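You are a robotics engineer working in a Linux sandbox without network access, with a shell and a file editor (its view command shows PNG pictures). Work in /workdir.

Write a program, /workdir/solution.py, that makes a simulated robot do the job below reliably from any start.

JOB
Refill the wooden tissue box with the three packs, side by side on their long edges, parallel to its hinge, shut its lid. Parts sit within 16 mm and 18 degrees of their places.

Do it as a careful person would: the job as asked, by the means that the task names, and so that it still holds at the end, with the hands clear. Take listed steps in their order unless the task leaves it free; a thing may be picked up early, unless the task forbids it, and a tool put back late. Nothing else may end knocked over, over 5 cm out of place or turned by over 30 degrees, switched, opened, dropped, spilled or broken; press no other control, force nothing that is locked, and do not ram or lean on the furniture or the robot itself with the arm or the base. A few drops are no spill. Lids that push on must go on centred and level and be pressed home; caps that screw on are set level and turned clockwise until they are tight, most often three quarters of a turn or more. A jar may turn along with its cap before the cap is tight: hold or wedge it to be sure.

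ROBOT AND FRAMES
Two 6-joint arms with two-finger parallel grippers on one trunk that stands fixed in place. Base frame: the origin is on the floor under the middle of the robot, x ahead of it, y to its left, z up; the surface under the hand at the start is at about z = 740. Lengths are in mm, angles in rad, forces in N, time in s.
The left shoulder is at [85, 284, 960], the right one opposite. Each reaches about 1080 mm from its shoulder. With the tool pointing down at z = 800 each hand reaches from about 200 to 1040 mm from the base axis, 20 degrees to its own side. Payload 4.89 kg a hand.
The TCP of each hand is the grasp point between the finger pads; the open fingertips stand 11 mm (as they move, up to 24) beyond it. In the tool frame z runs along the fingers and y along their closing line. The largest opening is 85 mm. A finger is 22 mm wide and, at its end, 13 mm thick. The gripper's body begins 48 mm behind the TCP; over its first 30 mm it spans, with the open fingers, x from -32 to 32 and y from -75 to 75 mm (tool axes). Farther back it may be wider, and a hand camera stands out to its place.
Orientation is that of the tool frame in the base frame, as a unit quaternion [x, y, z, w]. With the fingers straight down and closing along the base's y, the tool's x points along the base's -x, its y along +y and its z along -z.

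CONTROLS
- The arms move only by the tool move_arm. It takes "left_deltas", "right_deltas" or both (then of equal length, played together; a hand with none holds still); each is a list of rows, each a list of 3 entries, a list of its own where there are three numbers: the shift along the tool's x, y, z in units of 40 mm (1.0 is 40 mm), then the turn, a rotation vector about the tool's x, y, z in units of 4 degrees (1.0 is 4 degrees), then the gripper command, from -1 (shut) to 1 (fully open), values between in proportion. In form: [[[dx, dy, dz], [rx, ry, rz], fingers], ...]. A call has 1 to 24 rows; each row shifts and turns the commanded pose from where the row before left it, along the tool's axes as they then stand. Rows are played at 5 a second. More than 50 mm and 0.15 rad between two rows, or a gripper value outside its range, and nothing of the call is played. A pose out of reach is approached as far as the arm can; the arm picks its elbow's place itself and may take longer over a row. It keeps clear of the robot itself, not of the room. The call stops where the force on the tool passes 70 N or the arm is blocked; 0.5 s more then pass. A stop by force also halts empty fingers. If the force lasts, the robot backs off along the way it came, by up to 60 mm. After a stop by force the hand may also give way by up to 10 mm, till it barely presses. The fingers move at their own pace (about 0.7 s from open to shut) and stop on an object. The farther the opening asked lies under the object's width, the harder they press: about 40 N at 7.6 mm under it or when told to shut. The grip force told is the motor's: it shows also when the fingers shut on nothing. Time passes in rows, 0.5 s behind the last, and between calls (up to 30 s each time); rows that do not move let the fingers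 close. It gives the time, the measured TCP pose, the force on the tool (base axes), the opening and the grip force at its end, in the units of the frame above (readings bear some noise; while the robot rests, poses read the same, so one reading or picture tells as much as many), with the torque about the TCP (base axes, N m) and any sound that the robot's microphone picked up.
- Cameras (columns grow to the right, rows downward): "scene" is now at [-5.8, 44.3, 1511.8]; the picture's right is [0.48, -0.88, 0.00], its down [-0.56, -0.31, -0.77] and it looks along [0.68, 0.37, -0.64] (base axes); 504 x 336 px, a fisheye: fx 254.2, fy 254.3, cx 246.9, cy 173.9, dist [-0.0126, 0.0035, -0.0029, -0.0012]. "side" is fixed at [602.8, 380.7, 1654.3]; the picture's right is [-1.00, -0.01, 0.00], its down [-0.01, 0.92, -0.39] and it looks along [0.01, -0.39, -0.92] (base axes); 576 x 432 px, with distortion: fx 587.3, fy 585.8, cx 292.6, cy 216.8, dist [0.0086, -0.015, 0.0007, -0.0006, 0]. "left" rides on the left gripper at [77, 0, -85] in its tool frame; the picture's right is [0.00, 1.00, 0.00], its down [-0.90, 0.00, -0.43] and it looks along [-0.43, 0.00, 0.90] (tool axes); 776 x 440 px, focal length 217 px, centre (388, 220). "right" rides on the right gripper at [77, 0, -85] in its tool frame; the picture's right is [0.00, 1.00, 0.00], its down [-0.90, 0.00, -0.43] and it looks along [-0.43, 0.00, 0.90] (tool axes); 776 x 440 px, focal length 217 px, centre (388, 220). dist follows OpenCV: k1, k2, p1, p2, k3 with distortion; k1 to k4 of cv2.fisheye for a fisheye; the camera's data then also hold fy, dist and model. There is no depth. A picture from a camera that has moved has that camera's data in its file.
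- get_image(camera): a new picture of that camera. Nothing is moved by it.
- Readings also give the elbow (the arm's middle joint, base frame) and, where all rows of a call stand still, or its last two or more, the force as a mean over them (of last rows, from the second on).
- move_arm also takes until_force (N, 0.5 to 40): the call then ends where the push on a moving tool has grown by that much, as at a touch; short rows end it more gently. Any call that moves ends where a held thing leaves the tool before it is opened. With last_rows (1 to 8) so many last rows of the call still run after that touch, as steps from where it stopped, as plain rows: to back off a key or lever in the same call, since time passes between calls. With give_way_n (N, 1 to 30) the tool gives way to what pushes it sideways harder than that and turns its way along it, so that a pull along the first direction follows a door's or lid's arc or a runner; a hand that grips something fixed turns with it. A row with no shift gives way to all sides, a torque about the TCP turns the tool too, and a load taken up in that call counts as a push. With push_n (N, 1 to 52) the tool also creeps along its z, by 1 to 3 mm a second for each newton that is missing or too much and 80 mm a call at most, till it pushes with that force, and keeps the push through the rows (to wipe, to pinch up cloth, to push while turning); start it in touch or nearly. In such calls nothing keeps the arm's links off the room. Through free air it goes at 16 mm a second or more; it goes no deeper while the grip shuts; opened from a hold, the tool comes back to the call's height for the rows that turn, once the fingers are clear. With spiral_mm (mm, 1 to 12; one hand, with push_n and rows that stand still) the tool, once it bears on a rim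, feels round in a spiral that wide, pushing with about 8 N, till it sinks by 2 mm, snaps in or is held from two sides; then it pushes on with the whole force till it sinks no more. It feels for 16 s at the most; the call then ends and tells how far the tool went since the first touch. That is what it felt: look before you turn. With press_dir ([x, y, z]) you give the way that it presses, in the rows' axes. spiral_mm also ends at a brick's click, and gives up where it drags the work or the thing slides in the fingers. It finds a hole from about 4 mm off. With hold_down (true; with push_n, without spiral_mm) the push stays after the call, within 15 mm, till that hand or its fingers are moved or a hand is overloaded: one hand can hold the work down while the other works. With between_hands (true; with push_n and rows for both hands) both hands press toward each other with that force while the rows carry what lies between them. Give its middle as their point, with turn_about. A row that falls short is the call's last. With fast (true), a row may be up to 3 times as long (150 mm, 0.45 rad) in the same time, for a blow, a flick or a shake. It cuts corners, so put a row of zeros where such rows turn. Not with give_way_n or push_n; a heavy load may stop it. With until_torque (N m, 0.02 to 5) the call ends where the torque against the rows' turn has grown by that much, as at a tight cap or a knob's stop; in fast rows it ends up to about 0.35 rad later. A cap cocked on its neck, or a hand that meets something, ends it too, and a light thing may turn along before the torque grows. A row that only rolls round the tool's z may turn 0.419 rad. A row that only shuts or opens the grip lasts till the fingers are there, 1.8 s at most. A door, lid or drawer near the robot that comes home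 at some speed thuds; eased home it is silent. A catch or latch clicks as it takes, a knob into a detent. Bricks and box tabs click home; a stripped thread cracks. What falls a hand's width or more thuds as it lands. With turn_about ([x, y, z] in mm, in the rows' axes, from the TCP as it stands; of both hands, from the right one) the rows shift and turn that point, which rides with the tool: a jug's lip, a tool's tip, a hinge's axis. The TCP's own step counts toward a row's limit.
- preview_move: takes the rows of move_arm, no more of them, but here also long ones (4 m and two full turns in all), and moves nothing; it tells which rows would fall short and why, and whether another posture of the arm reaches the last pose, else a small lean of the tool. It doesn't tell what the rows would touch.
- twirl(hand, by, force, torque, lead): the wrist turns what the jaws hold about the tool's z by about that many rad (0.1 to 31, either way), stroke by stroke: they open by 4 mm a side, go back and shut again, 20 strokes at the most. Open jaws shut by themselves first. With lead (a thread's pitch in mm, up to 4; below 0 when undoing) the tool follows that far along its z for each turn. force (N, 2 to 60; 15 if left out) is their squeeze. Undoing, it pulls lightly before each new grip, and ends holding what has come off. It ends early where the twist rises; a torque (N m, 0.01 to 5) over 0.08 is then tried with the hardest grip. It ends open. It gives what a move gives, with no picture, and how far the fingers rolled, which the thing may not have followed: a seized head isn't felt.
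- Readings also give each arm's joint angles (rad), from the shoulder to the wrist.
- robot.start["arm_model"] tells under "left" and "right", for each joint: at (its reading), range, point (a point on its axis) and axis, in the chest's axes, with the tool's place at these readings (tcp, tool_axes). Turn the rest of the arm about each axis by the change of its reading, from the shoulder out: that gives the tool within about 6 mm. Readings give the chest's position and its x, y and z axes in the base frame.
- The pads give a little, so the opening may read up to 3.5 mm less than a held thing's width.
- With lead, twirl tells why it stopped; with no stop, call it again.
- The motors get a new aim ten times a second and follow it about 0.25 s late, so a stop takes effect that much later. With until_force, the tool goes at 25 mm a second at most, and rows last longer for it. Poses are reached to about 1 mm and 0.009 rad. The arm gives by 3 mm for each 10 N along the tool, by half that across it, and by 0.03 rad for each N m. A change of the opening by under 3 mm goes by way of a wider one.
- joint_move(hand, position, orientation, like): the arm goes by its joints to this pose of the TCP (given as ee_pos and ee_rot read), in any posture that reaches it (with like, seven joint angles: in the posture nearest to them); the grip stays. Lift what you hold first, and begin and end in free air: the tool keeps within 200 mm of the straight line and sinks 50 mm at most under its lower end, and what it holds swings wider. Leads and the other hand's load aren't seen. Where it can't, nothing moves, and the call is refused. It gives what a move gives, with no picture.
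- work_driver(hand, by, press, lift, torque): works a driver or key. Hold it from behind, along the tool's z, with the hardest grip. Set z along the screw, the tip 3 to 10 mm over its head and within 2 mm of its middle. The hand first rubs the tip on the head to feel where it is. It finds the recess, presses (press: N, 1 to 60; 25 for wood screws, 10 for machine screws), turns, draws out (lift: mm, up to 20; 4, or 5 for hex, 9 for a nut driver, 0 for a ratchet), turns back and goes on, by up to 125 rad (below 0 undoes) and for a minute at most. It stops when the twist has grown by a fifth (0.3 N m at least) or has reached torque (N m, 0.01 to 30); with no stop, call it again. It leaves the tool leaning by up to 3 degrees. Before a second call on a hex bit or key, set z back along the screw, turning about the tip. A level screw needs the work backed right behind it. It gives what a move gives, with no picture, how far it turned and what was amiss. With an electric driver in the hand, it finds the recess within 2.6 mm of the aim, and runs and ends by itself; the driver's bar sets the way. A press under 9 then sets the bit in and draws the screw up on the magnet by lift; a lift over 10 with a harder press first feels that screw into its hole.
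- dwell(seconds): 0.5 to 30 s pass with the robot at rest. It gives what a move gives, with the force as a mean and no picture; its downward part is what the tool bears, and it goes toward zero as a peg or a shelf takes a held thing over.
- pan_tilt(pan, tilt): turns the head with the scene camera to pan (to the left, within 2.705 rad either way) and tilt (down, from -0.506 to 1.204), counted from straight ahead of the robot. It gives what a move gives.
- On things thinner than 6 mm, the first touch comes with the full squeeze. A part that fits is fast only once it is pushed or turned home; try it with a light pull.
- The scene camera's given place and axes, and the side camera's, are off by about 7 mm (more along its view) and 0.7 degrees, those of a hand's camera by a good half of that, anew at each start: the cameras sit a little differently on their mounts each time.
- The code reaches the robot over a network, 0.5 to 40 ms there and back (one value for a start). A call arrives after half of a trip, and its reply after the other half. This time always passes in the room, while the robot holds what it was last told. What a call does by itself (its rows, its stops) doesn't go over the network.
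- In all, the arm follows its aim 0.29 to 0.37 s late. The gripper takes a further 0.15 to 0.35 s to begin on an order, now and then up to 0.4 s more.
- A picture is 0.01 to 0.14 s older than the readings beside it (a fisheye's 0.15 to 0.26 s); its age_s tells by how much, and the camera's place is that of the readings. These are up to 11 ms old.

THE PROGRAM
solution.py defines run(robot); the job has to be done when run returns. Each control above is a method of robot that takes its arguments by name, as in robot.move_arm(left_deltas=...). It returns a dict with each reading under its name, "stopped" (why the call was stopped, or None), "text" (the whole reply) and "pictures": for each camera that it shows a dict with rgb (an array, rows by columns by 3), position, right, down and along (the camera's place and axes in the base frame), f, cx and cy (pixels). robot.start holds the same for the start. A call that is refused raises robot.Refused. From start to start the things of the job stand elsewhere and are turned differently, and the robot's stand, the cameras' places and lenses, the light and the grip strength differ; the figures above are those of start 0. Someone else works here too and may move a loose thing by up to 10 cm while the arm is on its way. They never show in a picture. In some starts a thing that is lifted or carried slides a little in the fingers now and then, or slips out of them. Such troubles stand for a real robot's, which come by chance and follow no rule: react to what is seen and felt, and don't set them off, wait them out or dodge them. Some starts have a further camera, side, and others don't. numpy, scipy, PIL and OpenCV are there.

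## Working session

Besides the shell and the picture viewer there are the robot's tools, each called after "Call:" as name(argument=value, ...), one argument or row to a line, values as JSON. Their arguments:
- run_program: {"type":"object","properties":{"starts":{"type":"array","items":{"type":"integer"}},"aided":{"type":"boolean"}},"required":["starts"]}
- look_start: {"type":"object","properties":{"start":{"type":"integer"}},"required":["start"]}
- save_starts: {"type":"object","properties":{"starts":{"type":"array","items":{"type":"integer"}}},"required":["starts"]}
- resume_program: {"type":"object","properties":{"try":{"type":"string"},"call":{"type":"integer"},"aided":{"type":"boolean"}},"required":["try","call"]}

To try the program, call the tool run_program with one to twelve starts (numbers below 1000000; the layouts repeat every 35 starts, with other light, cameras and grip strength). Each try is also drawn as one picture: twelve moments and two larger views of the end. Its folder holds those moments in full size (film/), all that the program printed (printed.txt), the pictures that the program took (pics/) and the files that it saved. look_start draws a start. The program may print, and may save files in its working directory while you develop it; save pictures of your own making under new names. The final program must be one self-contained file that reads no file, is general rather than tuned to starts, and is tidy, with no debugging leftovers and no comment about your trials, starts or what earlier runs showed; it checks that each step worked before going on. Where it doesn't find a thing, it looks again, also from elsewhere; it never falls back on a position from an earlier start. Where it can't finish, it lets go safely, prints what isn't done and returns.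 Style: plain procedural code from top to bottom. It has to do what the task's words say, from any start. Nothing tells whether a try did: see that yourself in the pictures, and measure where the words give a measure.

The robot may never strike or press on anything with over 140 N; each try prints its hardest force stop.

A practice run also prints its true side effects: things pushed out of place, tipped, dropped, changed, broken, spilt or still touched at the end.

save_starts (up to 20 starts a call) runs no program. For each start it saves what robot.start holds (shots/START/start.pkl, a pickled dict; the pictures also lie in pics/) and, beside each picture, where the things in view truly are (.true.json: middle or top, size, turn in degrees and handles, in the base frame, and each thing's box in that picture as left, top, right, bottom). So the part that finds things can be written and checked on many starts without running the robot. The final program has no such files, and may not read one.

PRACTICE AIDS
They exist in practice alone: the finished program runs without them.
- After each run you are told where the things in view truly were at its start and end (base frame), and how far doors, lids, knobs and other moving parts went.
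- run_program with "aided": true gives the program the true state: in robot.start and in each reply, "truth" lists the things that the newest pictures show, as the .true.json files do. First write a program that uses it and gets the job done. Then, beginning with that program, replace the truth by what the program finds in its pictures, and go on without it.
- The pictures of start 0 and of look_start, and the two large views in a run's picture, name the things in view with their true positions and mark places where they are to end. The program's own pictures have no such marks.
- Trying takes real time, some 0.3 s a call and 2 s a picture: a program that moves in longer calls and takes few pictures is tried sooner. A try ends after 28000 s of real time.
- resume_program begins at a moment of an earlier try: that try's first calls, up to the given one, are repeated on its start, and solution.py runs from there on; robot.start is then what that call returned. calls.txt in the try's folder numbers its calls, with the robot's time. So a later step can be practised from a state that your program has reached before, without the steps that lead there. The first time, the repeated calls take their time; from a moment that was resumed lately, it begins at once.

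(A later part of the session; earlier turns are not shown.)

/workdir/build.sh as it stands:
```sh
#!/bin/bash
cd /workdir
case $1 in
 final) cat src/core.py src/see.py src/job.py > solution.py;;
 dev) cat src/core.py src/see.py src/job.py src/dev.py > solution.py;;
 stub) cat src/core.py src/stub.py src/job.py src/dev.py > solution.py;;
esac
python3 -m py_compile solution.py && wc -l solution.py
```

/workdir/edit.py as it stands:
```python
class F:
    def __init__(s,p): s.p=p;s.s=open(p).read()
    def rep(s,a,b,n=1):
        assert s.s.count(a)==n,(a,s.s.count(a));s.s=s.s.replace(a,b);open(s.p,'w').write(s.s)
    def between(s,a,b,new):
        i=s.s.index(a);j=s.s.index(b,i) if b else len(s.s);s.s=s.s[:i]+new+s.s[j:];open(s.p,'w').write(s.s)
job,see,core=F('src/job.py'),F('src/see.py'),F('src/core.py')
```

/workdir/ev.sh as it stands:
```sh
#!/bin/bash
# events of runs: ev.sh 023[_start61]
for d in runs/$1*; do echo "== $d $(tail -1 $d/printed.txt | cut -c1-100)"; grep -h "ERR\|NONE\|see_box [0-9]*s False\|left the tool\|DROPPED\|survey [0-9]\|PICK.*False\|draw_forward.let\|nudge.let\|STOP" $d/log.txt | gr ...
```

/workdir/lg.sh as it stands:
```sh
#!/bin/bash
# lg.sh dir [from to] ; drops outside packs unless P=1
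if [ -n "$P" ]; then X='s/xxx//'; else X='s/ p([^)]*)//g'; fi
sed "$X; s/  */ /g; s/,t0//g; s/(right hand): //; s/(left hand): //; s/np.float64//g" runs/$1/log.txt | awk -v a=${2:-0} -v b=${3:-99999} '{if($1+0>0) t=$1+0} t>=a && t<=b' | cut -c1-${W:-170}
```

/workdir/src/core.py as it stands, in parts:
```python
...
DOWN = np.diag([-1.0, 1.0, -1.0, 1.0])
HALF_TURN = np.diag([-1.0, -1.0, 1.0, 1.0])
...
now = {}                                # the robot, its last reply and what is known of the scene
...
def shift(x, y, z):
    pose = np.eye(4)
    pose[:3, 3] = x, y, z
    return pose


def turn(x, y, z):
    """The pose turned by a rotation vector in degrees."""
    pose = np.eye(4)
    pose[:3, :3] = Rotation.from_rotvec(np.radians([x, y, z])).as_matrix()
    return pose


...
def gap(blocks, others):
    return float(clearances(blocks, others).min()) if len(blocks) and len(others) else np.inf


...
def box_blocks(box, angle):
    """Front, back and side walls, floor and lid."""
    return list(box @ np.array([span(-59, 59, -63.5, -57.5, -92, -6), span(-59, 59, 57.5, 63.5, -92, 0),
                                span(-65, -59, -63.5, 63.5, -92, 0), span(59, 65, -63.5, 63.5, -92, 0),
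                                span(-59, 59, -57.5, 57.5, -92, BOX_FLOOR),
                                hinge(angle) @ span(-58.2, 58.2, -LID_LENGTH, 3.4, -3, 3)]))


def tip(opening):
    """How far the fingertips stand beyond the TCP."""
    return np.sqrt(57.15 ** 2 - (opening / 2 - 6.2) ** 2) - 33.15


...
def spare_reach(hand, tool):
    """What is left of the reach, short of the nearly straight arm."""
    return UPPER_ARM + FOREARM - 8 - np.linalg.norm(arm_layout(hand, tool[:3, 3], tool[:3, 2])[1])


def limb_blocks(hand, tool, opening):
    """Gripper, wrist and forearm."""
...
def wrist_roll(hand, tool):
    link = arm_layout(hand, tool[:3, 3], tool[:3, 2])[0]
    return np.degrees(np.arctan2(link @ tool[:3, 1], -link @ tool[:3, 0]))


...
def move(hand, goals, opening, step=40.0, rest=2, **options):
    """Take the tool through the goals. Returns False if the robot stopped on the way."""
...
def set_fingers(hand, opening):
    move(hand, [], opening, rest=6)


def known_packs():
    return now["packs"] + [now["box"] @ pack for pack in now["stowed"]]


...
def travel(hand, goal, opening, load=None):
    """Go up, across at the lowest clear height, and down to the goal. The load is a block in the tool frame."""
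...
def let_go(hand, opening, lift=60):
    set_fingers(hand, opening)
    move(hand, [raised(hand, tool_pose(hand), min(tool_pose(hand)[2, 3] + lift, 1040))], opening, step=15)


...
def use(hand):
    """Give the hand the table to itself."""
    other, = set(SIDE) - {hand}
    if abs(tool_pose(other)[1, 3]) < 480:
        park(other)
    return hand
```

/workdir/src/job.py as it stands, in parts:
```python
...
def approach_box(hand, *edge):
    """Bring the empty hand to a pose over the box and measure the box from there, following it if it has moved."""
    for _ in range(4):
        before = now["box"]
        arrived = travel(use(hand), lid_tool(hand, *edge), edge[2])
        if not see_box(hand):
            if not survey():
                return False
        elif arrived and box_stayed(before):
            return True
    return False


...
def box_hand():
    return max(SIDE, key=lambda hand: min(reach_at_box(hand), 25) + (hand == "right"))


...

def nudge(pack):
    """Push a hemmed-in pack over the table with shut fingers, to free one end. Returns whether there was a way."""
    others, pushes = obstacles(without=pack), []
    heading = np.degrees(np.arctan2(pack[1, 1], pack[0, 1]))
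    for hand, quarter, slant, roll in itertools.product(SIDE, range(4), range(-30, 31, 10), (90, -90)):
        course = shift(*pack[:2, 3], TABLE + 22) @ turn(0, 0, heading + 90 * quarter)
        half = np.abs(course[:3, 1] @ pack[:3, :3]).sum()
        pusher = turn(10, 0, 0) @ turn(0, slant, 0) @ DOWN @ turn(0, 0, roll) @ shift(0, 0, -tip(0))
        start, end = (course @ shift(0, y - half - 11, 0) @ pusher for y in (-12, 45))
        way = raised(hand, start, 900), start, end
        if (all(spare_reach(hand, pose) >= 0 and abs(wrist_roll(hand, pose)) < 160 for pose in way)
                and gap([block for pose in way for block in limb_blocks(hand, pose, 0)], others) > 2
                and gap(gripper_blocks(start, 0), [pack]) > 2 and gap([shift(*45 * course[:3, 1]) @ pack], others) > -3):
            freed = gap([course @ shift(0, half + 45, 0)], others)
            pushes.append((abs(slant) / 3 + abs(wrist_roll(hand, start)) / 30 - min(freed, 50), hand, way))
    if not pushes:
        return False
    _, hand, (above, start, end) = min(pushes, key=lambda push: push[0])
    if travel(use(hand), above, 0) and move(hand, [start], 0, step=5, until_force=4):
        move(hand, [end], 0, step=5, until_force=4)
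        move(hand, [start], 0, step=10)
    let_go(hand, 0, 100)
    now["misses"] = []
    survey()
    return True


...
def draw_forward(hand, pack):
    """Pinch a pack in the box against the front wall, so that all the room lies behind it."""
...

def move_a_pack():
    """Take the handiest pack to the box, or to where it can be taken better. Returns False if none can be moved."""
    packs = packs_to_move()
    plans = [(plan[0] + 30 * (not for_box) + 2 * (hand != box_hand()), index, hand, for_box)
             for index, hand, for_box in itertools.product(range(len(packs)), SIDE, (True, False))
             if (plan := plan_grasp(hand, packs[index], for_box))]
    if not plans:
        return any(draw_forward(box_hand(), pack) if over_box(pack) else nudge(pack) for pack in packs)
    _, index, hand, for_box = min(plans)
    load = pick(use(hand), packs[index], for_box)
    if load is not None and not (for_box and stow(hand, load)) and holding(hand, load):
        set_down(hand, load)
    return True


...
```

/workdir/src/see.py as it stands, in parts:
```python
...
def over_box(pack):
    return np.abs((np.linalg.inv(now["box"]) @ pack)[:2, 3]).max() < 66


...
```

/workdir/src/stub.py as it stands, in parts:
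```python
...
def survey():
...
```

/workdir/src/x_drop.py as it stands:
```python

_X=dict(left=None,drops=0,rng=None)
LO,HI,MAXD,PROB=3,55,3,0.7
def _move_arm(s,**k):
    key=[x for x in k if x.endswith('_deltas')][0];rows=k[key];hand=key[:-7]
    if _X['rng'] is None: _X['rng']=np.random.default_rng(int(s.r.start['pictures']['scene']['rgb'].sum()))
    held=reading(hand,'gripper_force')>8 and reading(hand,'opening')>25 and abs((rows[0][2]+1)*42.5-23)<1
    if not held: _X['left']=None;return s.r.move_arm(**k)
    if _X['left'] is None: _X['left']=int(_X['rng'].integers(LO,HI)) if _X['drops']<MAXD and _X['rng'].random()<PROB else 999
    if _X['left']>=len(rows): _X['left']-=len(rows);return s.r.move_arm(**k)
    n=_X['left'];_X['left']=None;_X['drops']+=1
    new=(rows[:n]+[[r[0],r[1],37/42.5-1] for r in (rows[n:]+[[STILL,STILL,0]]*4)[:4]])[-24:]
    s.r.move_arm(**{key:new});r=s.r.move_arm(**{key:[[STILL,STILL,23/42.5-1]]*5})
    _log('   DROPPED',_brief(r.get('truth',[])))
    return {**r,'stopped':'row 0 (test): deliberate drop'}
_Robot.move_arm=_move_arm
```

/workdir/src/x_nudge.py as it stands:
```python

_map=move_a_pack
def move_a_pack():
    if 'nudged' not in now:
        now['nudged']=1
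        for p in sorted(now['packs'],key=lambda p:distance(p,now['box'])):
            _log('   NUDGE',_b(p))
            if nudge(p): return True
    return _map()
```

Call:
run_program(
  starts=[101,103,106,109],
  aided=true,
)

```text
start 101: the program ran to its end; ended at 394 s after 128 calls; force stops 0; side effects: none; picture: runs/033_start101/film.png
truly, at the start (base frame, mm): wooden tissue box middle [768.0, -96.0, 786.0], turned -178.0 degrees; tissue pack middle [694.0, 41.0, 776.0], turned -160.0 degrees; tissue pack middle [787.0, 165.0, 780.0], turned 78.0 degrees; tissue pack middle [940.0, 31.0, 776.0], turned 127.0 degrees; tissue box lid middle [768.0, -92.0, 829.0], turned to -0.0 degrees (shut 0.0, open 104.0); blue stock tray middle [736.0, 185.0, 748.0], turned -103.0 degrees; red checked tea towel middle [740.0, 538.0, 759.0]
truly, at the end (base frame, mm): wooden tissue box middle [769.0, -104.0, 786.0], turned -178.0 degrees; tissue pack middle [770.0, -145.0, 781.0], turned -178.0 degrees; tissue pack middle [771.0, -106.0, 781.0], turned 2.0 degrees; tissue pack middle [767.0, -68.0, 781.0], turned -178.0 degrees; red checked tea towel middle [740.0, 538.0, 759.0]; yellow dish cloth middle [796.0, -414.0, 762.0]; bamboo linen crate middle [800.0, -440.0, 765.0], turned -90.0 degrees
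truly, parts that move: tissue box lid turns from 0 (shut) to 104 (open) degrees: -0 at the start, -0 to 104 on the way, -0 at the end
Done: the three packs are in the box and its lid is shut.

start 103: the program ran to its end; ended at 420 s after 147 calls; force stops 0; side effects: none; picture: runs/033_start103/film.png
truly, at the start (base frame, mm): wooden tissue box middle [841.0, -139.0, 786.0], turned -153.0 degrees; tissue pack middle [732.0, -4.0, 776.0], turned 15.0 degrees; tissue pack middle [812.0, 165.0, 780.0], turned -95.0 degrees; tissue pack middle [878.0, 160.0, 780.0], turned -95.0 degrees; tissue box lid middle [839.0, -135.0, 829.0], turned to -0.0 degrees (shut 0.0, open 104.0)
truly, at the end (base frame, mm): wooden tissue box middle [869.0, -91.0, 786.0], turned -154.0 degrees; tissue pack middle [886.0, -127.0, 781.0], turned 26.0 degrees; tissue pack middle [870.0, -96.0, 781.0], turned -154.0 degrees; tissue pack middle [853.0, -60.0, 781.0], turned -154.0 degrees; red checked tea towel middle [790.0, 488.0, 759.0]; yellow dish cloth middle [846.0, -464.0, 762.0]; bamboo linen crate middle [850.0, -490.0, 765.0], turned -90.0 degrees
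truly, parts that move: tissue box lid turns from 0 (shut) to 104 (open) degrees: -0 at the start, -0 to 104 on the way, -0 at the end
Done: the three packs are in the box and its lid is shut.

start 106: the program ran to its end; ended at 530 s after 147 calls; force stops 0; side effects: none; picture: runs/033_start106/film.png
truly, at the start (base frame, mm): wooden tissue box middle [792.0, -107.0, 786.0], turned -116.0 degrees; tissue pack middle [715.0, 109.0, 780.0], turned -87.0 degrees; tissue pack middle [781.0, 112.0, 780.0], turned -87.0 degrees; tissue pack middle [865.0, 103.0, 780.0], turned 94.0 degrees; tissue box lid middle [788.0, -105.0, 829.0], turned to -0.0 degrees (shut 0.0, open 104.0); blue stock tray middle [781.0, 112.0, 748.0], turned -88.0 degrees; red checked tea towel middle [790.0, 438.0, 759.0]; yellow dish cloth middle [846.0, -514.0, 762.0]; bamboo linen crate middle [850.0, -540.0, 765.0], turned -90.0 degrees
truly, at the end (base frame, mm): wooden tissue box middle [800.0, -107.0, 786.0], turned -116.0 degrees; tissue pack middle [801.0, -109.0, 781.0], turned -116.0 degrees; tissue pack middle [770.0, -91.0, 781.0], turned -117.0 degrees; tissue pack middle [837.0, -124.0, 781.0], turned 64.0 degrees; red checked tea towel middle [790.0, 438.0, 759.0]; yellow dish cloth middle [846.0, -514.0, 762.0]; bamboo linen crate middle [850.0, -540.0, 765.0], turned -90.0 degrees
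truly, parts that move: tissue box lid turns from 0 (shut) to 104 (open) degrees: -0 at the start, -0 to 104 on the way, -0 at the end
Done: the three packs are in the box and its lid is shut.

start 109: the program ran to its end; ended at 327 s after 115 calls; force stops 0; side effects: none; picture: runs/033_start109/film.png
truly, at the start (base frame, mm): wooden tissue box middle [736.0, -198.0, 786.0], turned -75.0 degrees; tissue pack middle [666.0, 145.0, 780.0], turned -82.0 degrees; tissue pack middle [754.0, 185.0, 780.0], turned -16.0 degrees; tissue pack middle [724.0, 27.0, 776.0], turned -5.0 degrees; red checked tea towel middle [740.0, 488.0, 759.0]; tissue box lid middle [732.0, -199.0, 829.0], turned to -0.0 degrees (shut 0.0, open 104.0); blue stock tray middle [731.0, 154.0, 748.0], turned -82.0 degrees; pale divider middle [953.0, 360.0, 774.0], turned -90.0 degrees; dark end board middle [985.0, 360.0, 782.0], turned -90.0 degrees
truly, at the end (base frame, mm): wooden tissue box middle [743.0, -195.0, 786.0], turned -74.0 degrees; tissue pack middle [746.0, -194.0, 781.0], turned 106.0 degrees; tissue pack middle [708.0, -203.0, 781.0], turned -74.0 degrees; tissue pack middle [781.0, -182.0, 781.0], turned -74.0 degrees; red checked tea towel middle [740.0, 488.0, 759.0]; yellow dish cloth middle [796.0, -464.0, 762.0]; bamboo linen crate middle [800.0, -490.0, 765.0], turned -90.0 degrees; tissue box lid middle [738.0, -196.0, 829.0], turned to -0.0 degrees (shut 0.0, open 104.0)
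truly, parts that move: tissue box lid turns from 0 (shut) to 104 (open) degrees: -0 at the start, -0 to 104 on the way, -0 at the end
Done: the three packs are in the box and its lid is shut.
```

```bash
cd /workdir; for d in runs/033*; do echo == $d; grep -h "NUDGE\|nudge" $d/log.txt | sed -E 's/  */ /g; s/,t0//g; s/ box\([^)]*\)//; s/ lid [0-9.]*//' | cut -c1-170; done
```

```text
== runs/033_start101
 NUDGE (693,41,778,20,h73)
 73.0 l nudge.travel [714 6 900] e2.5 o0.2/22.6 F1.1 p(694,41,776,-160) p(787,165,780,78) p(940,31,776,127) 
 79.4 l nudge [717 4 784] e2.3 o0.2/22.9 F0.9 p(694,41,776,-160) p(787,165,780,78) p(940,31,776,127) 
 82.8 l nudge [695 57 784] e0.4 o0.2/22.5 F0.9 p(674,82,777,-156,t1) p(787,165,780,78) p(940,31,776,127) 
 85.0 l nudge [716 4 784] e1.1 o0.2/22.6 F0.7 p(675,81,776,-156) p(787,165,780,78) p(940,31,776,127) 
 89.2 l nudge.let_go [716 4 882] e2.1 o0.2/22.6 F0.4 p(675,81,776,-156) p(787,165,780,78) p(940,31,776,127) 
== runs/033_start103
 NUDGE (730,-5,778,14,h73)
 89.1 r nudge.travel [652 -25 900] e0.9 o0.0/31.4 F0.8 p(732,-4,776,15) p(812,165,780,-95) p(878,160,780,-95) 
 95.5 r nudge [652 -24 785] e0.3 o0.0/31.3 F1.4 p(732,-4,776,15) p(812,165,780,-95) p(878,160,780,-95) 
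 99.0 r nudge [707 -11 786] e0.5 o0.0/31.5 F0.6 p(775,6,776,14) p(812,165,780,-95) p(878,160,780,-95) 
 101.3 r nudge [652 -24 785] e0.4 o0.0/31.1 F0.3 p(775,6,776,14) p(812,165,780,-95) p(878,160,780,-95) 
 105.7 r nudge.let_go [653 -23 886] e1.1 o0.0/31.9 F0.7 p(775,6,776,14) p(812,165,780,-95) p(878,160,780,-95) 
== runs/033_start106
 NUDGE (780,112,781,-87,h73)
 NUDGE (864,103,781,-85,h73)
 75.3 l nudge.travel [823 103 902] e4.7 o0.0/21.5 F0.6 p(715,109,780,-87) p(781,112,780,-87) p(865,103,780,94) 
 82.0 l nudge [820 101 783] e2.7 o0.0/21.4 F0.7 p(715,109,780,-87) p(779,112,781,-88,t3) p(865,103,780,94) 
 85.5 l nudge [878 104 784] e1.1 o0.0/17.0 F0.5 p(756,105,780,-85) p(821,111,780,-85) p(910,106,781,95,t2) 
 87.8 l nudge [821 99 785] e0.9 o0.0/21.7 F0.2 p(747,105,783,-86,t10) p(787,108,784,-86,t22) p(908,106,780,95) 
 92.3 l nudge.let_go [820 100 885] e1.4 o0.0/21.8 F0.9 p(753,105,780,-86) p(802,109,780,-86) p(908,106,780,95) 
 267.8 l nudge.travel [810 29 899] e0.9 o0.2/20.5 F0.6 p(753,105,780,-86) p(802,109,780,-86) in(-1,40,781,0) 
 274.2 l nudge [810 29 784] e0.8 o0.2/20.0 F0.7 p(753,105,780,-86) p(802,109,780,-86) in(-1,40,781,0) 
 277.7 l nudge [807 87 784] e1.1 o0.2/17.1 F0.5 p(751,137,780,-85) p(797,155,781,-84) in(-1,40,781,0) 
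 280.1 l nudge [810 29 787] e1.8 o0.2/20.6 F0.7 p(751,137,780,-85) p(797,155,780,-84) in(-1,40,781,0) 
 284.5 l nudge.let_go [809 29 887] e1.2 o0.2/20.7 F1.0 p(751,137,780,-85) p(797,155,780,-84) in(-1,40,781,0) 
== runs/033_start109
 NUDGE (724,27,776,-5,h73)
 78.6 l nudge.travel [804 22 898] e2.8 o0.0/18.7 F0.5 p(666,145,780,-82) p(754,185,780,-16) p(724,27,776,-5) 
 85.1 l nudge [807 19 788] e3.6 o0.0/18.9 F1.1 p(666,145,780,-82) p(754,185,780,-16) p(724,27,776,-5) 
 88.7 l nudge [747 27 785] e1.7 o0.0/18.9 F0.8 p(666,145,780,-82) p(754,185,780,-16) p(678,32,776,-5) 
 91.0 l nudge [804 20 784] e1.1 o0.0/19.1 F1.2 p(666,145,780,-82) p(754,185,780,-16) p(678,32,776,-5) 
 95.5 l nudge.let_go [805 18 884] e1.7 o0.0/18.4 F0.9 p(666,145,780,-82) p(754,185,780,-16) p(678,32,776,-5) 
```

```bash
cd /workdir; ./build.sh dev && cat src/x_drop.py >> solution.py
```

```text
1362 solution.py
```

Call:
run_program(
  starts=[111,112,113,114,115,116,117,118,119,120],
  aided=true,
)

```text
start 111: the program ran to its end; ended at 370 s after 132 calls; force stops 0; side effects: none; picture: runs/034_start111/film.png
truly, at the start (base frame, mm): wooden tissue box middle [752.0, -156.0, 786.0], turned -19.0 degrees; tissue pack middle [671.0, 56.0, 780.0], turned -84.0 degrees; tissue pack middle [761.0, 79.0, 780.0], turned 170.0 degrees; tissue pack middle [926.0, -46.0, 776.0], turned 47.0 degrees; tissue box lid middle [750.0, -160.0, 829.0], turned to -0.0 degrees (shut 0.0, open 104.0); blue stock tray middle [737.0, 63.0, 748.0], turned -84.0 degrees; red checked tea towel middle [740.0, 388.0, 759.0]
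truly, at the end (base frame, mm): wooden tissue box middle [756.0, -144.0, 786.0], turned -18.0 degrees; tissue pack middle [758.0, -136.0, 781.0], turned 162.0 degrees; tissue pack middle [769.0, -105.0, 781.0], turned 162.0 degrees; tissue pack middle [742.0, -172.0, 781.0], turned 162.0 degrees; red checked tea towel middle [740.0, 388.0, 759.0]; yellow dish cloth middle [796.0, -564.0, 762.0]; bamboo linen crate middle [800.0, -590.0, 765.0], turned -90.0 degrees
truly, parts that move: tissue box lid turns from 0 (shut) to 104 (open) degrees: -0 at the start, -0 to 104 on the way, -0 at the end
Done: the three packs are in the box and its lid is shut.

start 112: the program ran to its end; ended at 661 s after 215 calls; force stops 0; side effects: none; picture: runs/034_start112/film.png
truly, at the start (base frame, mm): wooden tissue box middle [794.0, -200.0, 786.0], turned 143.0 degrees; tissue pack middle [727.0, 153.0, 780.0], turned -96.0 degrees; tissue pack middle [759.0, -32.0, 776.0], turned 169.0 degrees; tissue pack middle [942.0, 81.0, 776.0], turned -83.0 degrees; tissue box lid middle [797.0, -197.0, 829.0], turned to -0.0 degrees (shut 0.0, open 104.0); yellow dish cloth middle [846.0, -464.0, 762.0]; blue stock tray middle [792.0, 147.0, 748.0], turned -96.0 degrees; red checked tea towel middle [790.0, 488.0, 759.0]; bamboo linen crate middle [850.0, -490.0, 765.0], turned -90.0 degrees
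truly, at the end (base frame, mm): wooden tissue box middle [790.0, -208.0, 786.0], turned 143.0 degrees; tissue pack middle [783.0, -212.0, 781.0], turned 143.0 degrees; tissue pack middle [763.0, -239.0, 781.0], turned 143.0 degrees; tissue pack middle [809.0, -181.0, 781.0], turned -37.0 degrees; red checked tea towel middle [790.0, 488.0, 759.0]; yellow dish cloth middle [846.0, -464.0, 762.0]; bamboo linen crate middle [850.0, -490.0, 765.0], turned -90.0 degrees
truly, parts that move: tissue box lid turns from 0 (shut) to 104 (open) degrees: -0 at the start, -0 to 104 on the way, -0 at the end
Done: the three packs are in the box and its lid is shut.

start 113: the program ran to its end; ended at 430 s after 153 calls; force stops 0; side effects: none; picture: runs/034_start113/film.png
truly, at the start (base frame, mm): wooden tissue box middle [827.0, -131.0, 786.0], turned 100.0 degrees; tissue pack middle [681.0, 40.0, 776.0], turned 85.0 degrees; tissue pack middle [745.0, 183.0, 780.0], turned -89.0 degrees; tissue pack middle [811.0, 184.0, 780.0], turned -89.0 degrees; tissue box lid middle [831.0, -131.0, 829.0], turned to -0.0 degrees (shut 0.0, open 104.0); blue stock tray middle [745.0, 183.0, 748.0], turned -89.0 degrees
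truly, at the end (base frame, mm): wooden tissue box middle [875.0, -135.0, 786.0], turned 105.0 degrees; tissue pack middle [836.0, -150.0, 781.0], turned -75.0 degrees; tissue pack middle [866.0, -131.0, 781.0], turned 106.0 degrees; tissue pack middle [910.0, -124.0, 781.0], turned 105.0 degrees; red checked tea towel middle [790.0, 538.0, 759.0]; yellow dish cloth middle [846.0, -414.0, 762.0]; bamboo linen crate middle [850.0, -440.0, 765.0], turned -90.0 degrees
truly, parts that move: tissue box lid turns from 0 (shut) to 104 (open) degrees: -0 at the start, -0 to 104 on the way, -0 at the end
Done: the three packs are in the box and its lid is shut.

start 114: the program ran to its end; ended at 538 s after 152 calls; force stops 0; side effects: none; picture: runs/034_start114/film.png
truly, at the start (base frame, mm): wooden tissue box middle [797.0, -124.0, 786.0], turned 135.0 degrees; tissue pack middle [715.0, 207.0, 780.0], turned -81.0 degrees; tissue pack middle [780.0, 218.0, 780.0], turned -81.0 degrees; tissue pack middle [922.0, 61.0, 776.0], turned 48.0 degrees; tissue box lid middle [800.0, -121.0, 829.0], turned to -0.0 degrees (shut 0.0, open 104.0); yellow dish cloth middle [796.0, -414.0, 762.0]; bamboo linen crate middle [800.0, -440.0, 765.0], turned -90.0 degrees; blue stock tray middle [780.0, 218.0, 748.0], turned -81.0 degrees; red checked tea towel middle [740.0, 538.0, 759.0]
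truly, at the end (base frame, mm): wooden tissue box middle [792.0, -131.0, 786.0], turned 136.0 degrees; tissue pack middle [787.0, -135.0, 781.0], turned 136.0 degrees; tissue pack middle [816.0, -106.0, 781.0], turned 136.0 degrees; tissue pack middle [763.0, -159.0, 781.0], turned -44.0 degrees; red checked tea towel middle [740.0, 538.0, 759.0]; yellow dish cloth middle [796.0, -414.0, 762.0]; bamboo linen crate middle [800.0, -440.0, 765.0], turned -90.0 degrees
truly, parts that move: tissue box lid turns from 0 (shut) to 104 (open) degrees: -0 at the start, -0 to 104 on the way, -0 at the end
Done: the three packs are in the box and its lid is shut.

start 115: the program ran to its end; ended at 517 s after 144 calls; force stops 0; side effects: none; picture: runs/034_start115/film.png
truly, at the start (base frame, mm): wooden tissue box middle [709.0, -169.0, 786.0], turned -23.0 degrees; tissue pack middle [675.0, 131.0, 780.0], turned -104.0 degrees; tissue pack middle [772.0, -52.0, 776.0], turned 176.0 degrees; tissue pack middle [953.0, 2.0, 776.0], turned 87.0 degrees; tissue box lid middle [707.0, -173.0, 829.0], turned to -0.0 degrees (shut 0.0, open 104.0); red checked tea towel middle [740.0, 438.0, 759.0]; blue stock tray middle [740.0, 115.0, 748.0], turned -104.0 degrees; pale divider middle [953.0, 310.0, 774.0], turned -90.0 degrees; dark end board middle [985.0, 310.0, 782.0], turned -90.0 degrees
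truly, at the end (base frame, mm): wooden tissue box middle [712.0, -160.0, 786.0], turned -22.0 degrees; tissue pack middle [727.0, -123.0, 781.0], turned 158.0 degrees; tissue pack middle [716.0, -161.0, 781.0], turned 156.0 degrees; tissue pack middle [694.0, -195.0, 781.0], turned -22.0 degrees; red checked tea towel middle [740.0, 438.0, 759.0]; yellow dish cloth middle [796.0, -514.0, 762.0]; bamboo linen crate middle [800.0, -540.0, 765.0], turned -90.0 degrees
truly, parts that move: tissue box lid turns from 0 (shut) to 104 (open) degrees: -0 at the start, -0 to 104 on the way, -0 at the end
Done: the three packs are in the box and its lid is shut.

start 116: the program ran to its end; ended at 556 s after 168 calls; force stops 0; side effects: none; picture: runs/034_start116/film.png
truly, at the start (base frame, mm): wooden tissue box middle [771.0, -226.0, 786.0], turned -38.0 degrees; tissue pack middle [601.0, 77.0, 776.0], turned -67.0 degrees; tissue pack middle [769.0, 76.0, 780.0], turned -78.0 degrees; tissue pack middle [834.0, 91.0, 780.0], turned -78.0 degrees; tissue box lid middle [768.0, -229.0, 829.0], turned to -0.0 degrees (shut 0.0, open 104.0); red checked tea towel middle [740.0, 438.0, 759.0]; pale divider middle [953.0, 310.0, 774.0], turned -90.0 degrees; dark end board middle [985.0, 310.0, 782.0], turned -90.0 degrees; blue stock tray middle [769.0, 76.0, 748.0], turned -78.0 degrees; board stand middle [985.0, 310.0, 752.0], turned -90.0 degrees; dark end board middle [1017.0, 310.0, 782.0], turned -90.0 degrees; yellow dish cloth middle [796.0, -514.0, 762.0]
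truly, at the end (base frame, mm): wooden tissue box middle [830.0, -155.0, 786.0], turned -41.0 degrees; tissue pack middle [857.0, -126.0, 781.0], turned 139.0 degrees; tissue pack middle [827.0, -151.0, 781.0], turned 140.0 degrees; tissue pack middle [861.0, -52.0, 776.0], turned 161.0 degrees; red checked tea towel middle [740.0, 438.0, 759.0]; yellow dish cloth middle [796.0, -514.0, 762.0]; bamboo linen crate middle [800.0, -540.0, 765.0], turned -90.0 degrees
truly, parts that move: tissue box lid turns from 0 (shut) to 104 (open) degrees: -0 at the start, -0 to 104 on the way, 104 at the end
Not done: 2 of 3 packs are in place and the job is not finished: no further pack could be found and gripped.

start 117: the program ran to its end; ended at 635 s after 192 calls; force stops 0; side effects: none; picture: runs/034_start117/film.png
truly, at the start (base frame, mm): wooden tissue box middle [803.0, -144.0, 786.0], turned 144.0 degrees; tissue pack middle [641.0, -95.0, 776.0], turned -52.0 degrees; tissue pack middle [729.0, 95.0, 780.0], turned -101.0 degrees; tissue pack middle [793.0, 82.0, 780.0], turned -101.0 degrees; tissue box lid middle [806.0, -141.0, 829.0], turned to -0.0 degrees (shut 0.0, open 104.0); yellow dish cloth middle [796.0, -514.0, 762.0]; blue stock tray middle [729.0, 95.0, 748.0], turned -101.0 degrees; red checked tea towel middle [740.0, 438.0, 759.0]; bamboo linen crate middle [800.0, -540.0, 765.0], turned -90.0 degrees
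truly, at the end (base frame, mm): wooden tissue box middle [801.0, -148.0, 786.0], turned 144.0 degrees; tissue pack middle [777.0, -181.0, 781.0], turned -36.0 degrees; tissue pack middle [874.0, -70.0, 793.0], turned -130.0 degrees; tissue pack middle [798.0, -150.0, 781.0], turned -36.0 degrees; red checked tea towel middle [740.0, 438.0, 759.0]; yellow dish cloth middle [796.0, -514.0, 762.0]; bamboo linen crate middle [800.0, -540.0, 765.0], turned -90.0 degrees; tissue box lid middle [763.0, -200.0, 884.0], turned to 104.0 degrees (shut 0.0, open 104.0)
truly, parts that move: tissue box lid turns from 0 (shut) to 104 (open) degrees: -0 at the start, -0 to 104 on the way, 104 at the end
Not done: 2 of 3 packs are in place and the job is not finished: no further pack could be found and gripped.

start 118: the program ran to its end; ended at 535 s after 173 calls; force stops 0; side effects: none; picture: runs/034_start118/film.png
truly, at the start (base frame, mm): wooden tissue box middle [729.0, -227.0, 786.0], turned -56.0 degrees; tissue pack middle [639.0, 35.0, 776.0], turned 9.0 degrees; tissue pack middle [840.0, -75.0, 776.0], turned -159.0 degrees; tissue pack middle [950.0, 24.0, 776.0], turned 75.0 degrees; blue stock tray middle [689.0, 161.0, 748.0], turned -88.0 degrees; tissue box lid middle [725.0, -229.0, 829.0], turned to -0.0 degrees (shut 0.0, open 104.0); red checked tea towel middle [740.0, 488.0, 759.0]; yellow dish cloth middle [796.0, -464.0, 762.0]; bamboo linen crate middle [800.0, -490.0, 765.0], turned -90.0 degrees; pale divider middle [953.0, 360.0, 774.0], turned -90.0 degrees; dark end board middle [985.0, 360.0, 782.0], turned -90.0 degrees
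truly, at the end (base frame, mm): wooden tissue box middle [742.0, -216.0, 786.0], turned -59.0 degrees; tissue pack middle [777.0, -196.0, 781.0], turned 121.0 degrees; tissue pack middle [708.0, -240.0, 781.0], turned 121.0 degrees; tissue pack middle [737.0, -216.0, 781.0], turned -56.0 degrees; red checked tea towel middle [740.0, 488.0, 759.0]; yellow dish cloth middle [796.0, -464.0, 762.0]; bamboo linen crate middle [800.0, -490.0, 765.0], turned -90.0 degrees; tissue box lid middle [738.0, -218.0, 829.0], turned to -0.0 degrees (shut 0.0, open 104.0)
truly, parts that move: tissue box lid turns from 0 (shut) to 104 (open) degrees: -0 at the start, -0 to 104 on the way, -0 at the end
Done: the three packs are in the box and its lid is shut.

start 119: the program ran to its end; ended at 637 s after 189 calls; force stops 0; side effects: none; picture: runs/034_start119/film.png
truly, at the start (base frame, mm): wooden tissue box middle [742.0, -240.0, 786.0], turned 121.0 degrees; tissue pack middle [678.0, 43.0, 776.0], turned -88.0 degrees; tissue pack middle [814.0, 103.0, 780.0], turned -85.0 degrees; tissue pack middle [842.0, -58.0, 776.0], turned -16.0 degrees; tissue box lid middle [746.0, -238.0, 829.0], turned to -0.0 degrees (shut 0.0, open 104.0); yellow dish cloth middle [846.0, -514.0, 762.0]; bamboo linen crate middle [850.0, -540.0, 765.0], turned -90.0 degrees
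truly, at the end (base frame, mm): wooden tissue box middle [768.0, -230.0, 786.0], turned 116.0 degrees; tissue pack middle [800.0, -220.0, 781.0], turned 115.0 degrees; tissue pack middle [761.0, -231.0, 781.0], turned 116.0 degrees; tissue pack middle [730.0, -246.0, 781.0], turned -64.0 degrees; red checked tea towel middle [790.0, 438.0, 759.0]; yellow dish cloth middle [846.0, -514.0, 762.0]; bamboo linen crate middle [850.0, -540.0, 765.0], turned -90.0 degrees; tissue box lid middle [772.0, -228.0, 829.0], turned to -0.0 degrees (shut 0.0, open 104.0)
truly, parts that move: tissue box lid turns from 0 (shut) to 104 (open) degrees: -0 at the start, -0 to 104 on the way, -0 at the end
Done: the three packs are in the box and its lid is shut.

start 120: the program ran to its end; ended at 774 s after 191 calls; force stops 0; side effects: none; picture: runs/034_start120/film.png
truly, at the start (base frame, mm): wooden tissue box middle [718.0, -164.0, 786.0], turned -126.0 degrees; tissue pack middle [680.0, 23.0, 776.0], turned -52.0 degrees; tissue pack middle [748.0, 173.0, 780.0], turned 63.0 degrees; tissue pack middle [832.0, 117.0, 780.0], turned -119.0 degrees; tissue box lid middle [715.0, -161.0, 829.0], turned to -0.0 degrees (shut 0.0, open 104.0); blue stock tray middle [775.0, 149.0, 748.0], turned -119.0 degrees; yellow dish cloth middle [846.0, -464.0, 762.0]
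truly, at the end (base frame, mm): wooden tissue box middle [726.0, -166.0, 786.0], turned -126.0 degrees; tissue pack middle [730.0, -169.0, 781.0], turned 54.0 degrees; tissue pack middle [757.0, -190.0, 781.0], turned 54.0 degrees; tissue pack middle [697.0, -147.0, 781.0], turned -126.0 degrees; red checked tea towel middle [790.0, 488.0, 759.0]; yellow dish cloth middle [846.0, -464.0, 762.0]; bamboo linen crate middle [850.0, -490.0, 765.0], turned -90.0 degrees
truly, parts that move: tissue box lid turns from 0 (shut) to 104 (open) degrees: -0 at the start, -0 to 104 on the way, -0 at the end
Done: the three packs are in the box and its lid is shut.
```

```bash
cd /workdir; H=30 W=190 ./ev.sh 034_start116;  H=30 W=190 ./ev.sh 034_start117; P=1 W=200 ./lg.sh 034_start116 470 600 | tail -16; P=1 W=200 ./lg.sh 034_start117 560 700 | tail -12
```

```text
== runs/034_start116 Not done: 2 of 3 packs are in place and the job is not finished: no further pack could be found and 
 DROPPED in(3,40,781,-1) p(759,-25,787,-134,t15) p(834,91,780,-78)
 v21 survey 9s True (829,-156,832,-4) lid 104.0 in (3,41,-51,-0,h73) e0.7 loose (834,91,780,-78,h73) (760,-25,787,47,t13,h73)
 DROPPED in(3,40,781,-1) p(759,-25,787,-134,t15) p(861,-52,776,161)
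 v26 survey 9s True (829,-156,832,-4) lid 104.0 in (2,41,-51,-0,h73) e0.8 loose (760,-25,787,46,t12,h73) (862,-52,777,-19,h73)
 v34 survey 6s True (830,-156,832,-4) lid 104.0 in (-5,2,-51,0,h73) (3,41,-51,-0,h73) e0.7 loose (862,-53,776,-19,h73)
 v37 survey 6s True (830,-156,832,-4) lid 104.0 in (-5,2,-51,0,h73) (2,41,-51,-0,h73) e1.2 loose (863,-52,777,-19,h73)
== runs/034_start117 Not done: 2 of 3 packs are in place and the job is not finished: no further pack could be found and 
 DROPPED in(0,41,781,0) p(874,-70,793,-130,t90) p(793,82,780,-101)
 v18 survey 8s True (800,-147,832,-3) lid 104.0 in (-2,42,-51,-0,h73) e1.3 loose (791,83,782,80,h73) (876,-77,788,-43,t25,h106)
 228.9 r carry_to_box.travel [ 798 -118 926] e18.0 o22.7/0.0 F1.6 in(0,41,781,0) SLIP
 v23 survey 8s True (800,-148,832,-3) lid 104.0 in (-0,42,-51,-0,h73) e1.0 loose (675,-23,766,68,t10,h32) (874,-72,793,-41,t30,h106)
 PICK right (675,-23,766,68,t10,h32) False
 291.3 r lower_onto [688 -43 830] e12.6 o73.5/30.9 F1.1 in(0,41,781,0) STOP
 PICK right (700,-43,794,-90,h106) False
 v28 see_load 1s (-17,-0,60,-1,t38,h106) overlap 13.2 e7.0 ERR
 DROPPED in(0,41,781,0) p(874,-70,793,-130,t90) p(648,-84,756,12,t90)
 v31 survey 22s True (800,-148,832,-3) lid 104.0 in (-1,42,-51,-1,h73) e0.9 loose (873,-70,794,-41,t31,h106) (645,-84,756,12,h32)
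 PICK right (645,-84,756,12,h32) False
 v33 see_load 1s (-26,2,35,-0,t41,h32) overlap 17.4 e6.0 ERR
 410.5 r lower_onto [702 -47 831] e7.5 o73.1/29.7 F2.1 in(0,41,781,0) STOP
 PICK right (701,-57,788,0,h106) False
 DROPPED in(0,41,781,0) p(874,-70,793,-130,t90) p(674,-39,793,-97,t90)
 v38 survey 21s True (800,-148,832,-3) lid 104.0 in (0,42,-51,-1,h73) e1.1 loose (873,-70,794,-41,t31,h106) (673,-39,794,-6,h106)
 PICK right (673,-39,794,-6,h106) False
 516.5 r lower_onto [658 -34 802] e12.6 o32.2/30.1 F1.5 in(0,41,781,0) STOP
 v49 survey 6s True (800,-147,832,-3) lid 104.0 in (1,4,-51,0,h73) (-0,42,-51,-1,h73) e1.3 loose (874,-74,791,-41,t29,h106)
 v52 survey 6s True (800,-147,832,-3) lid 104.0 in (1,4,-51,0,h73) (-0,37,-51,0,h73) e1.3 loose (873,-70,794,-41,t31,h106)
 471.4 l survey.travel [ 782 232 1030] e3.3 o85.1/0.0 F0.4 box(830,-155,786,-41) lid 104.0 in(1,40,781,0) in(-5,1,781,1) p(861,-52,776,161) 
 v34 survey 6s True (830,-156,832,-4) lid 104.0 in (-5,2,-51,0,h73) (3,41,-51,-0,h73) e0.7 loose (862,-53,776,-19,h73)
 505.1 l park.travel [ 520 519 1030] e1.5 o85.1/0.1 F0.7 box(830,-155,786,-41) lid 104.0 in(1,40,781,0) in(-5,1,781,1) p(861,-52,776,161) 
 508.5 r approach_box.travel [ 792 -201 974] e1.0 o60.2/0.0 F0.9 box(830,-155,786,-41) lid 104.0 in(1,40,781,0) in(-5,1,781,1) p(861,-52,776,161) 
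 v35 see_box 3s True (829,-155,832,-4) lid 104.0 in (-5,2,-51,0,h73) (2,41,-51,-0,h73) e0.6
 514.8 r survey.travel [ 780 -151 1029] e1.2 o85.3/0.0 F0.4 box(830,-155,786,-41) lid 104.0 in(1,40,781,0) in(-5,1,781,1) p(861,-52,776,161) 
 518.2 l survey.travel [ 779 231 1030] e1.6 o85.1/0.1 F0.8 box(830,-155,786,-41) lid 104.0 in(1,40,781,0) in(-5,1,781,1) p(861,-52,776,161) 
 v37 survey 6s True (830,-156,832,-4) lid 104.0 in (-5,2,-51,0,h73) (2,41,-51,-0,h73) e1.2 loose (863,-52,777,-19,h73)
 551.9 l park.travel [ 519 521 1029] e1.4 o85.1/0.0 F0.8 box(830,-155,786,-41) lid 104.0 in(1,40,781,0) in(-5,1,781,1) p(861,-52,776,161) 
 555.7 r park.travel [ 521 -520 1029] e1.5 o85.3/0.1 F0.7 box(830,-155,786,-41) in(1,40,781,0) in(-5,1,781,1) p(861,-52,776,161) 
Not done: 2 of 3 packs are in place and the job is not finished: no further pack could be found and gripped.
 587.5 r survey.travel [ 780 -150 1032] e2.5 o84.9/0.1 F0.9 box(801,-148,786,144) lid 104.0 in(0,41,781,0) p(874,-70,793,-130,t90) in(1,3,781,0) 
 591.0 l survey.travel [ 780 231 1030] e1.0 o85.5/0.1 F0.7 box(801,-148,786,144) lid 104.0 in(0,41,781,0) p(874,-70,793,-130,t90) in(1,3,781,0) 
 v49 survey 6s True (800,-147,832,-3) lid 104.0 in (1,4,-51,0,h73) (-0,42,-51,-1,h73) e1.3 loose (874,-74,791,-41,t29,h106)
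 604.0 l park.travel [ 521 519 1027] e3.5 o85.5/0.1 F0.7 box(801,-148,786,144) lid 104.0 in(0,41,781,0) p(874,-70,793,-130,t90) in(1,3,781,0) 
 607.3 r approach_box.travel [ 835 -102 972] e3.1 o59.7/0.1 F1.7 box(801,-148,786,144) lid 104.0 in(0,41,781,0) p(874,-70,793,-130,t90) in(1,3,781,0) 
 v50 see_box 4s True (800,-146,832,-3) lid 104.0 in (1,4,-51,0,h73) (-0,37,-51,0,h73) e2.5
 614.1 r survey.travel [ 780 -148 1030] e2.4 o84.7/0.1 F0.5 box(801,-148,786,144) lid 104.0 in(0,41,781,0) p(874,-70,793,-130,t90) in(1,3,781,0) 
 617.6 l survey.travel [ 779 232 1031] e2.6 o85.5/0.0 F0.8 box(801,-148,786,144) lid 104.0 in(0,41,781,0) p(874,-70,793,-130,t90) in(1,3,781,0) 
 v52 survey 6s True (800,-147,832,-3) lid 104.0 in (1,4,-51,0,h73) (-0,37,-51,0,h73) e1.3 loose (873,-70,794,-41,t31,h106)
 631.2 l park.travel [ 520 520 1029] e0.9 o85.5/0.1 F1.0 box(801,-148,786,144) lid 104.0 in(0,41,781,0) p(874,-70,793,-130,t90) in(1,3,781,0) 
 635.2 r park.travel [ 518 -520 1031] e2.2 o84.7/0.0 F1.3 box(801,-148,786,144) lid 104.0 in(0,41,781,0) p(874,-70,793,-130,t90) in(1,3,781,0) 
Not done: 2 of 3 packs are in place and the job is not finished: no further pack could be found and gripped.
```

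View /workdir/runs/034_start116/film.png

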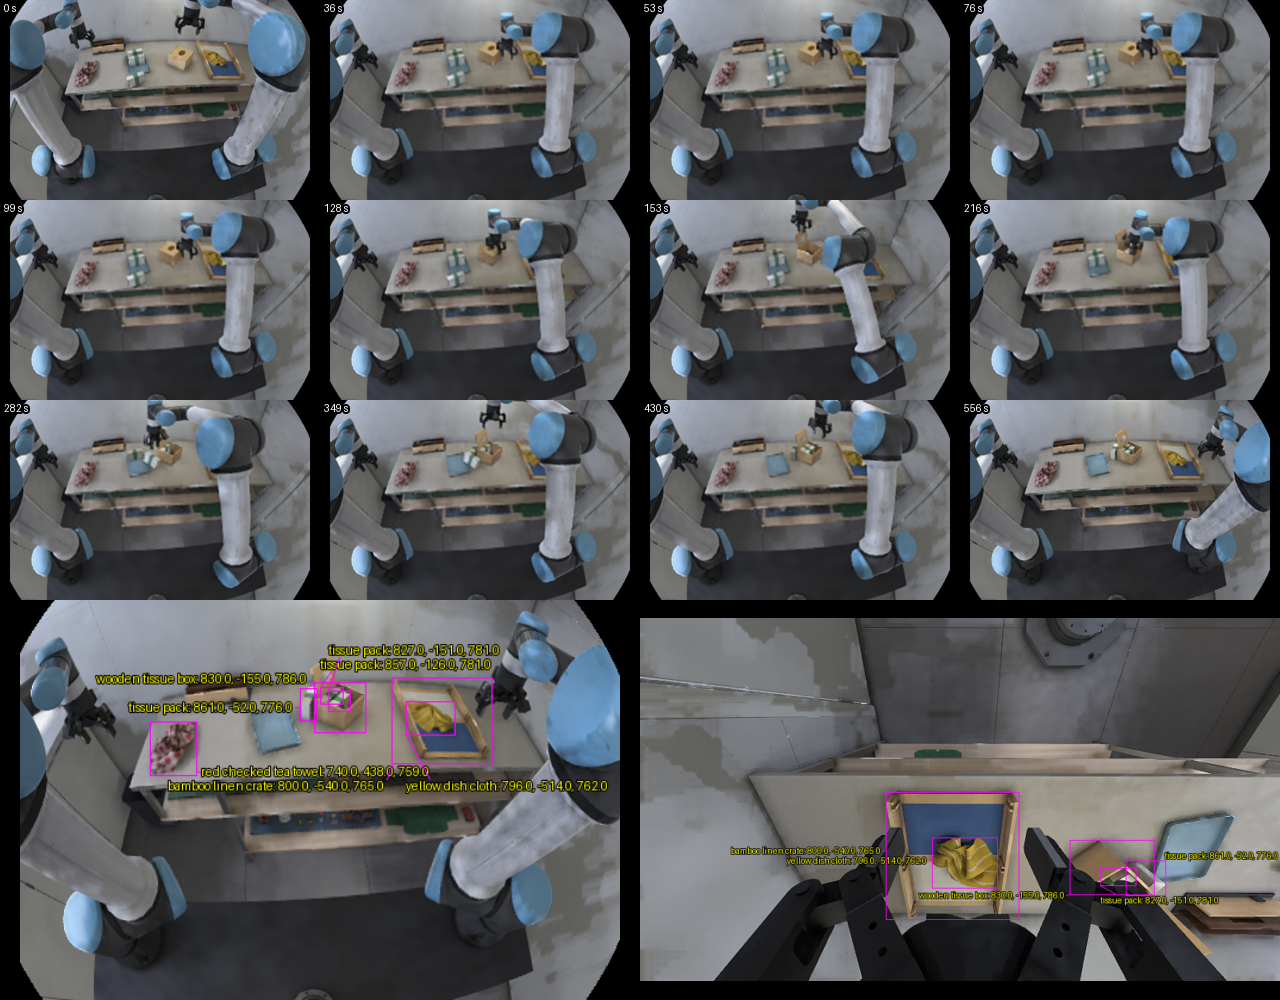

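```bash
cd /workdir; export OMP_NUM_THREADS=1 OPENBLAS_NUM_THREADS=1; cp src/job.py src/job_034.py; cat > /tmp/e.py <<'EOF'
exec(open('edit.py').read())
job.rep('''def nudge(pack):
''','''def make_room(hand, pack):
    """Draw the open box by a wall away from a pack that is too close to it. Returns whether there was a way."""
    box = np.array(box_blocks(now["box"], now["lid"]))
    way = max((shift(*60 * turn(0, 0, heading)[:3, 0]) for heading in range(0, 360, 30)),
              key=lambda way: gap(way @ box, now["packs"]) + min(0, spare_reach(hand, way @ now["box"] @ DOWN) - 20))
    grips = [now["box"] @ turn(0, 0, wall) @ shift(along, -61, tip(6) - 17) @ DOWN @ flip
             for along, wall, flip in itertools.product((0, 34, -34), (0, 90, -90), (np.eye(4), HALF_TURN))]
    grips = [grip for grip in grips if min(spare_reach(hand, shift(0, 0, 40) @ grip), spare_reach(hand, way @ grip)) >= 0
             and abs(wrist_roll(hand, grip)) < 150 and gap(limb_blocks(hand, grip, 20), known_packs() + [box[-1]]) > 3
             and gap(limb_blocks(hand, way @ grip, 20), now["packs"]) > 3]
    if gap([pack], box) > 45 or not grips:
        return False
    now.setdefault("home", now["box"][:3, 3])
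    if travel(use(hand), shift(0, 0, 40) @ grips[0], 20) and move(hand, grips[:1], 20, step=5, until_force=4):
        set_fingers(hand, 2)
        move(hand, [way @ grips[0]], 2, step=4, until_force=10)
    let_go(hand, 20)
    return True


def nudge(pack):
''')
job.rep('''    now["misses"] = []
    survey()
    return True
''','''    return True
''')
job.rep('''def move_a_pack():
''','''def free_pack(pack):
    """Make a pack that offers no grasp easier to take. Returns whether there was a way."""
    hand = box_hand()
    tried = draw_forward(hand, pack) if over_box(pack) else make_room(hand, pack) or nudge(pack)
    if tried:
        now.update(packs=[], misses=[])
    return tried


def move_a_pack():
''')
job.rep('''any(draw_forward(box_hand(), pack) if over_box(pack) else nudge(pack) for pack in packs)''','''any(map(free_pack, packs))''')
EOF
python3 /tmp/e.py; ./build.sh dev; tail -1 runs/034_start116/calls.txt; tail -1 runs/034_start117/calls.txt
```

```text
1389 solution.py
168 555.7 s move_arm
192 635.2 s move_arm
```

Call:
resume_program(
  try="034_start116",
  call=168,
  aided=true,
)

```text
start 116: the program ran to its end; ended at 1068 s after 233 calls; force stops 0; side effects: none; picture: runs/035_start116/film.png
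truly, at the start (base frame, mm): wooden tissue box middle [771.0, -226.0, 786.0], turned -38.0 degrees; tissue pack middle [601.0, 77.0, 776.0], turned -67.0 degrees; tissue pack middle [769.0, 76.0, 780.0], turned -78.0 degrees; tissue pack middle [834.0, 91.0, 780.0], turned -78.0 degrees; tissue box lid middle [768.0, -229.0, 829.0], turned to -0.0 degrees (shut 0.0, open 104.0); red checked tea towel middle [740.0, 438.0, 759.0]; pale divider middle [953.0, 310.0, 774.0], turned -90.0 degrees; dark end board middle [985.0, 310.0, 782.0], turned -90.0 degrees; blue stock tray middle [769.0, 76.0, 748.0], turned -78.0 degrees; board stand middle [985.0, 310.0, 752.0], turned -90.0 degrees; dark end board middle [1017.0, 310.0, 782.0], turned -90.0 degrees; yellow dish cloth middle [796.0, -514.0, 762.0]
truly, at the end (base frame, mm): wooden tissue box middle [849.0, -105.0, 786.0], turned -39.0 degrees; tissue pack middle [873.0, -72.0, 781.0], turned 141.0 degrees; tissue pack middle [850.0, -94.0, 781.0], turned 141.0 degrees; tissue pack middle [860.0, 14.0, 776.0], turned -155.0 degrees; red checked tea towel middle [740.0, 438.0, 759.0]; yellow dish cloth middle [796.0, -514.0, 762.0]; bamboo linen crate middle [800.0, -540.0, 765.0], turned -90.0 degrees
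truly, parts that move: tissue box lid turns from 0 (shut) to 104 (open) degrees: -0 at the start, -0 to 104 on the way, -0 at the end
Not done: 0 of 3 packs are in place and the job is not finished: the lid did not open.
```

Call:
resume_program(
  try="034_start117",
  call=192,
  aided=true,
)

```text
start 117: the program ran to its end; ended at 690 s after 21 calls; force stops 0; side effects: none; picture: runs/036_start117/film.png
truly, at the start (base frame, mm): wooden tissue box middle [803.0, -144.0, 786.0], turned 144.0 degrees; tissue pack middle [641.0, -95.0, 776.0], turned -52.0 degrees; tissue pack middle [729.0, 95.0, 780.0], turned -101.0 degrees; tissue pack middle [793.0, 82.0, 780.0], turned -101.0 degrees; tissue box lid middle [806.0, -141.0, 829.0], turned to -0.0 degrees (shut 0.0, open 104.0); yellow dish cloth middle [796.0, -514.0, 762.0]; blue stock tray middle [729.0, 95.0, 748.0], turned -101.0 degrees; red checked tea towel middle [740.0, 438.0, 759.0]; bamboo linen crate middle [800.0, -540.0, 765.0], turned -90.0 degrees
truly, at the end (base frame, mm): wooden tissue box middle [797.0, -170.0, 786.0], turned 145.0 degrees; tissue pack middle [773.0, -204.0, 781.0], turned -35.0 degrees; tissue pack middle [808.0, -166.0, 782.0], turned 145.0 degrees; tissue pack middle [821.0, -136.0, 838.0], turned 145.0 degrees; red checked tea towel middle [740.0, 438.0, 759.0]; yellow dish cloth middle [796.0, -514.0, 762.0]; bamboo linen crate middle [800.0, -540.0, 765.0], turned -90.0 degrees; tissue box lid middle [760.0, -224.0, 884.0], turned to 104.0 degrees (shut 0.0, open 104.0)
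truly, parts that move: tissue box lid turns from 0 (shut) to 104 (open) degrees: -0 at the start, -0 to 104 on the way, 104 at the end
Not done: the tissue box was not found, so it is not refilled.
```

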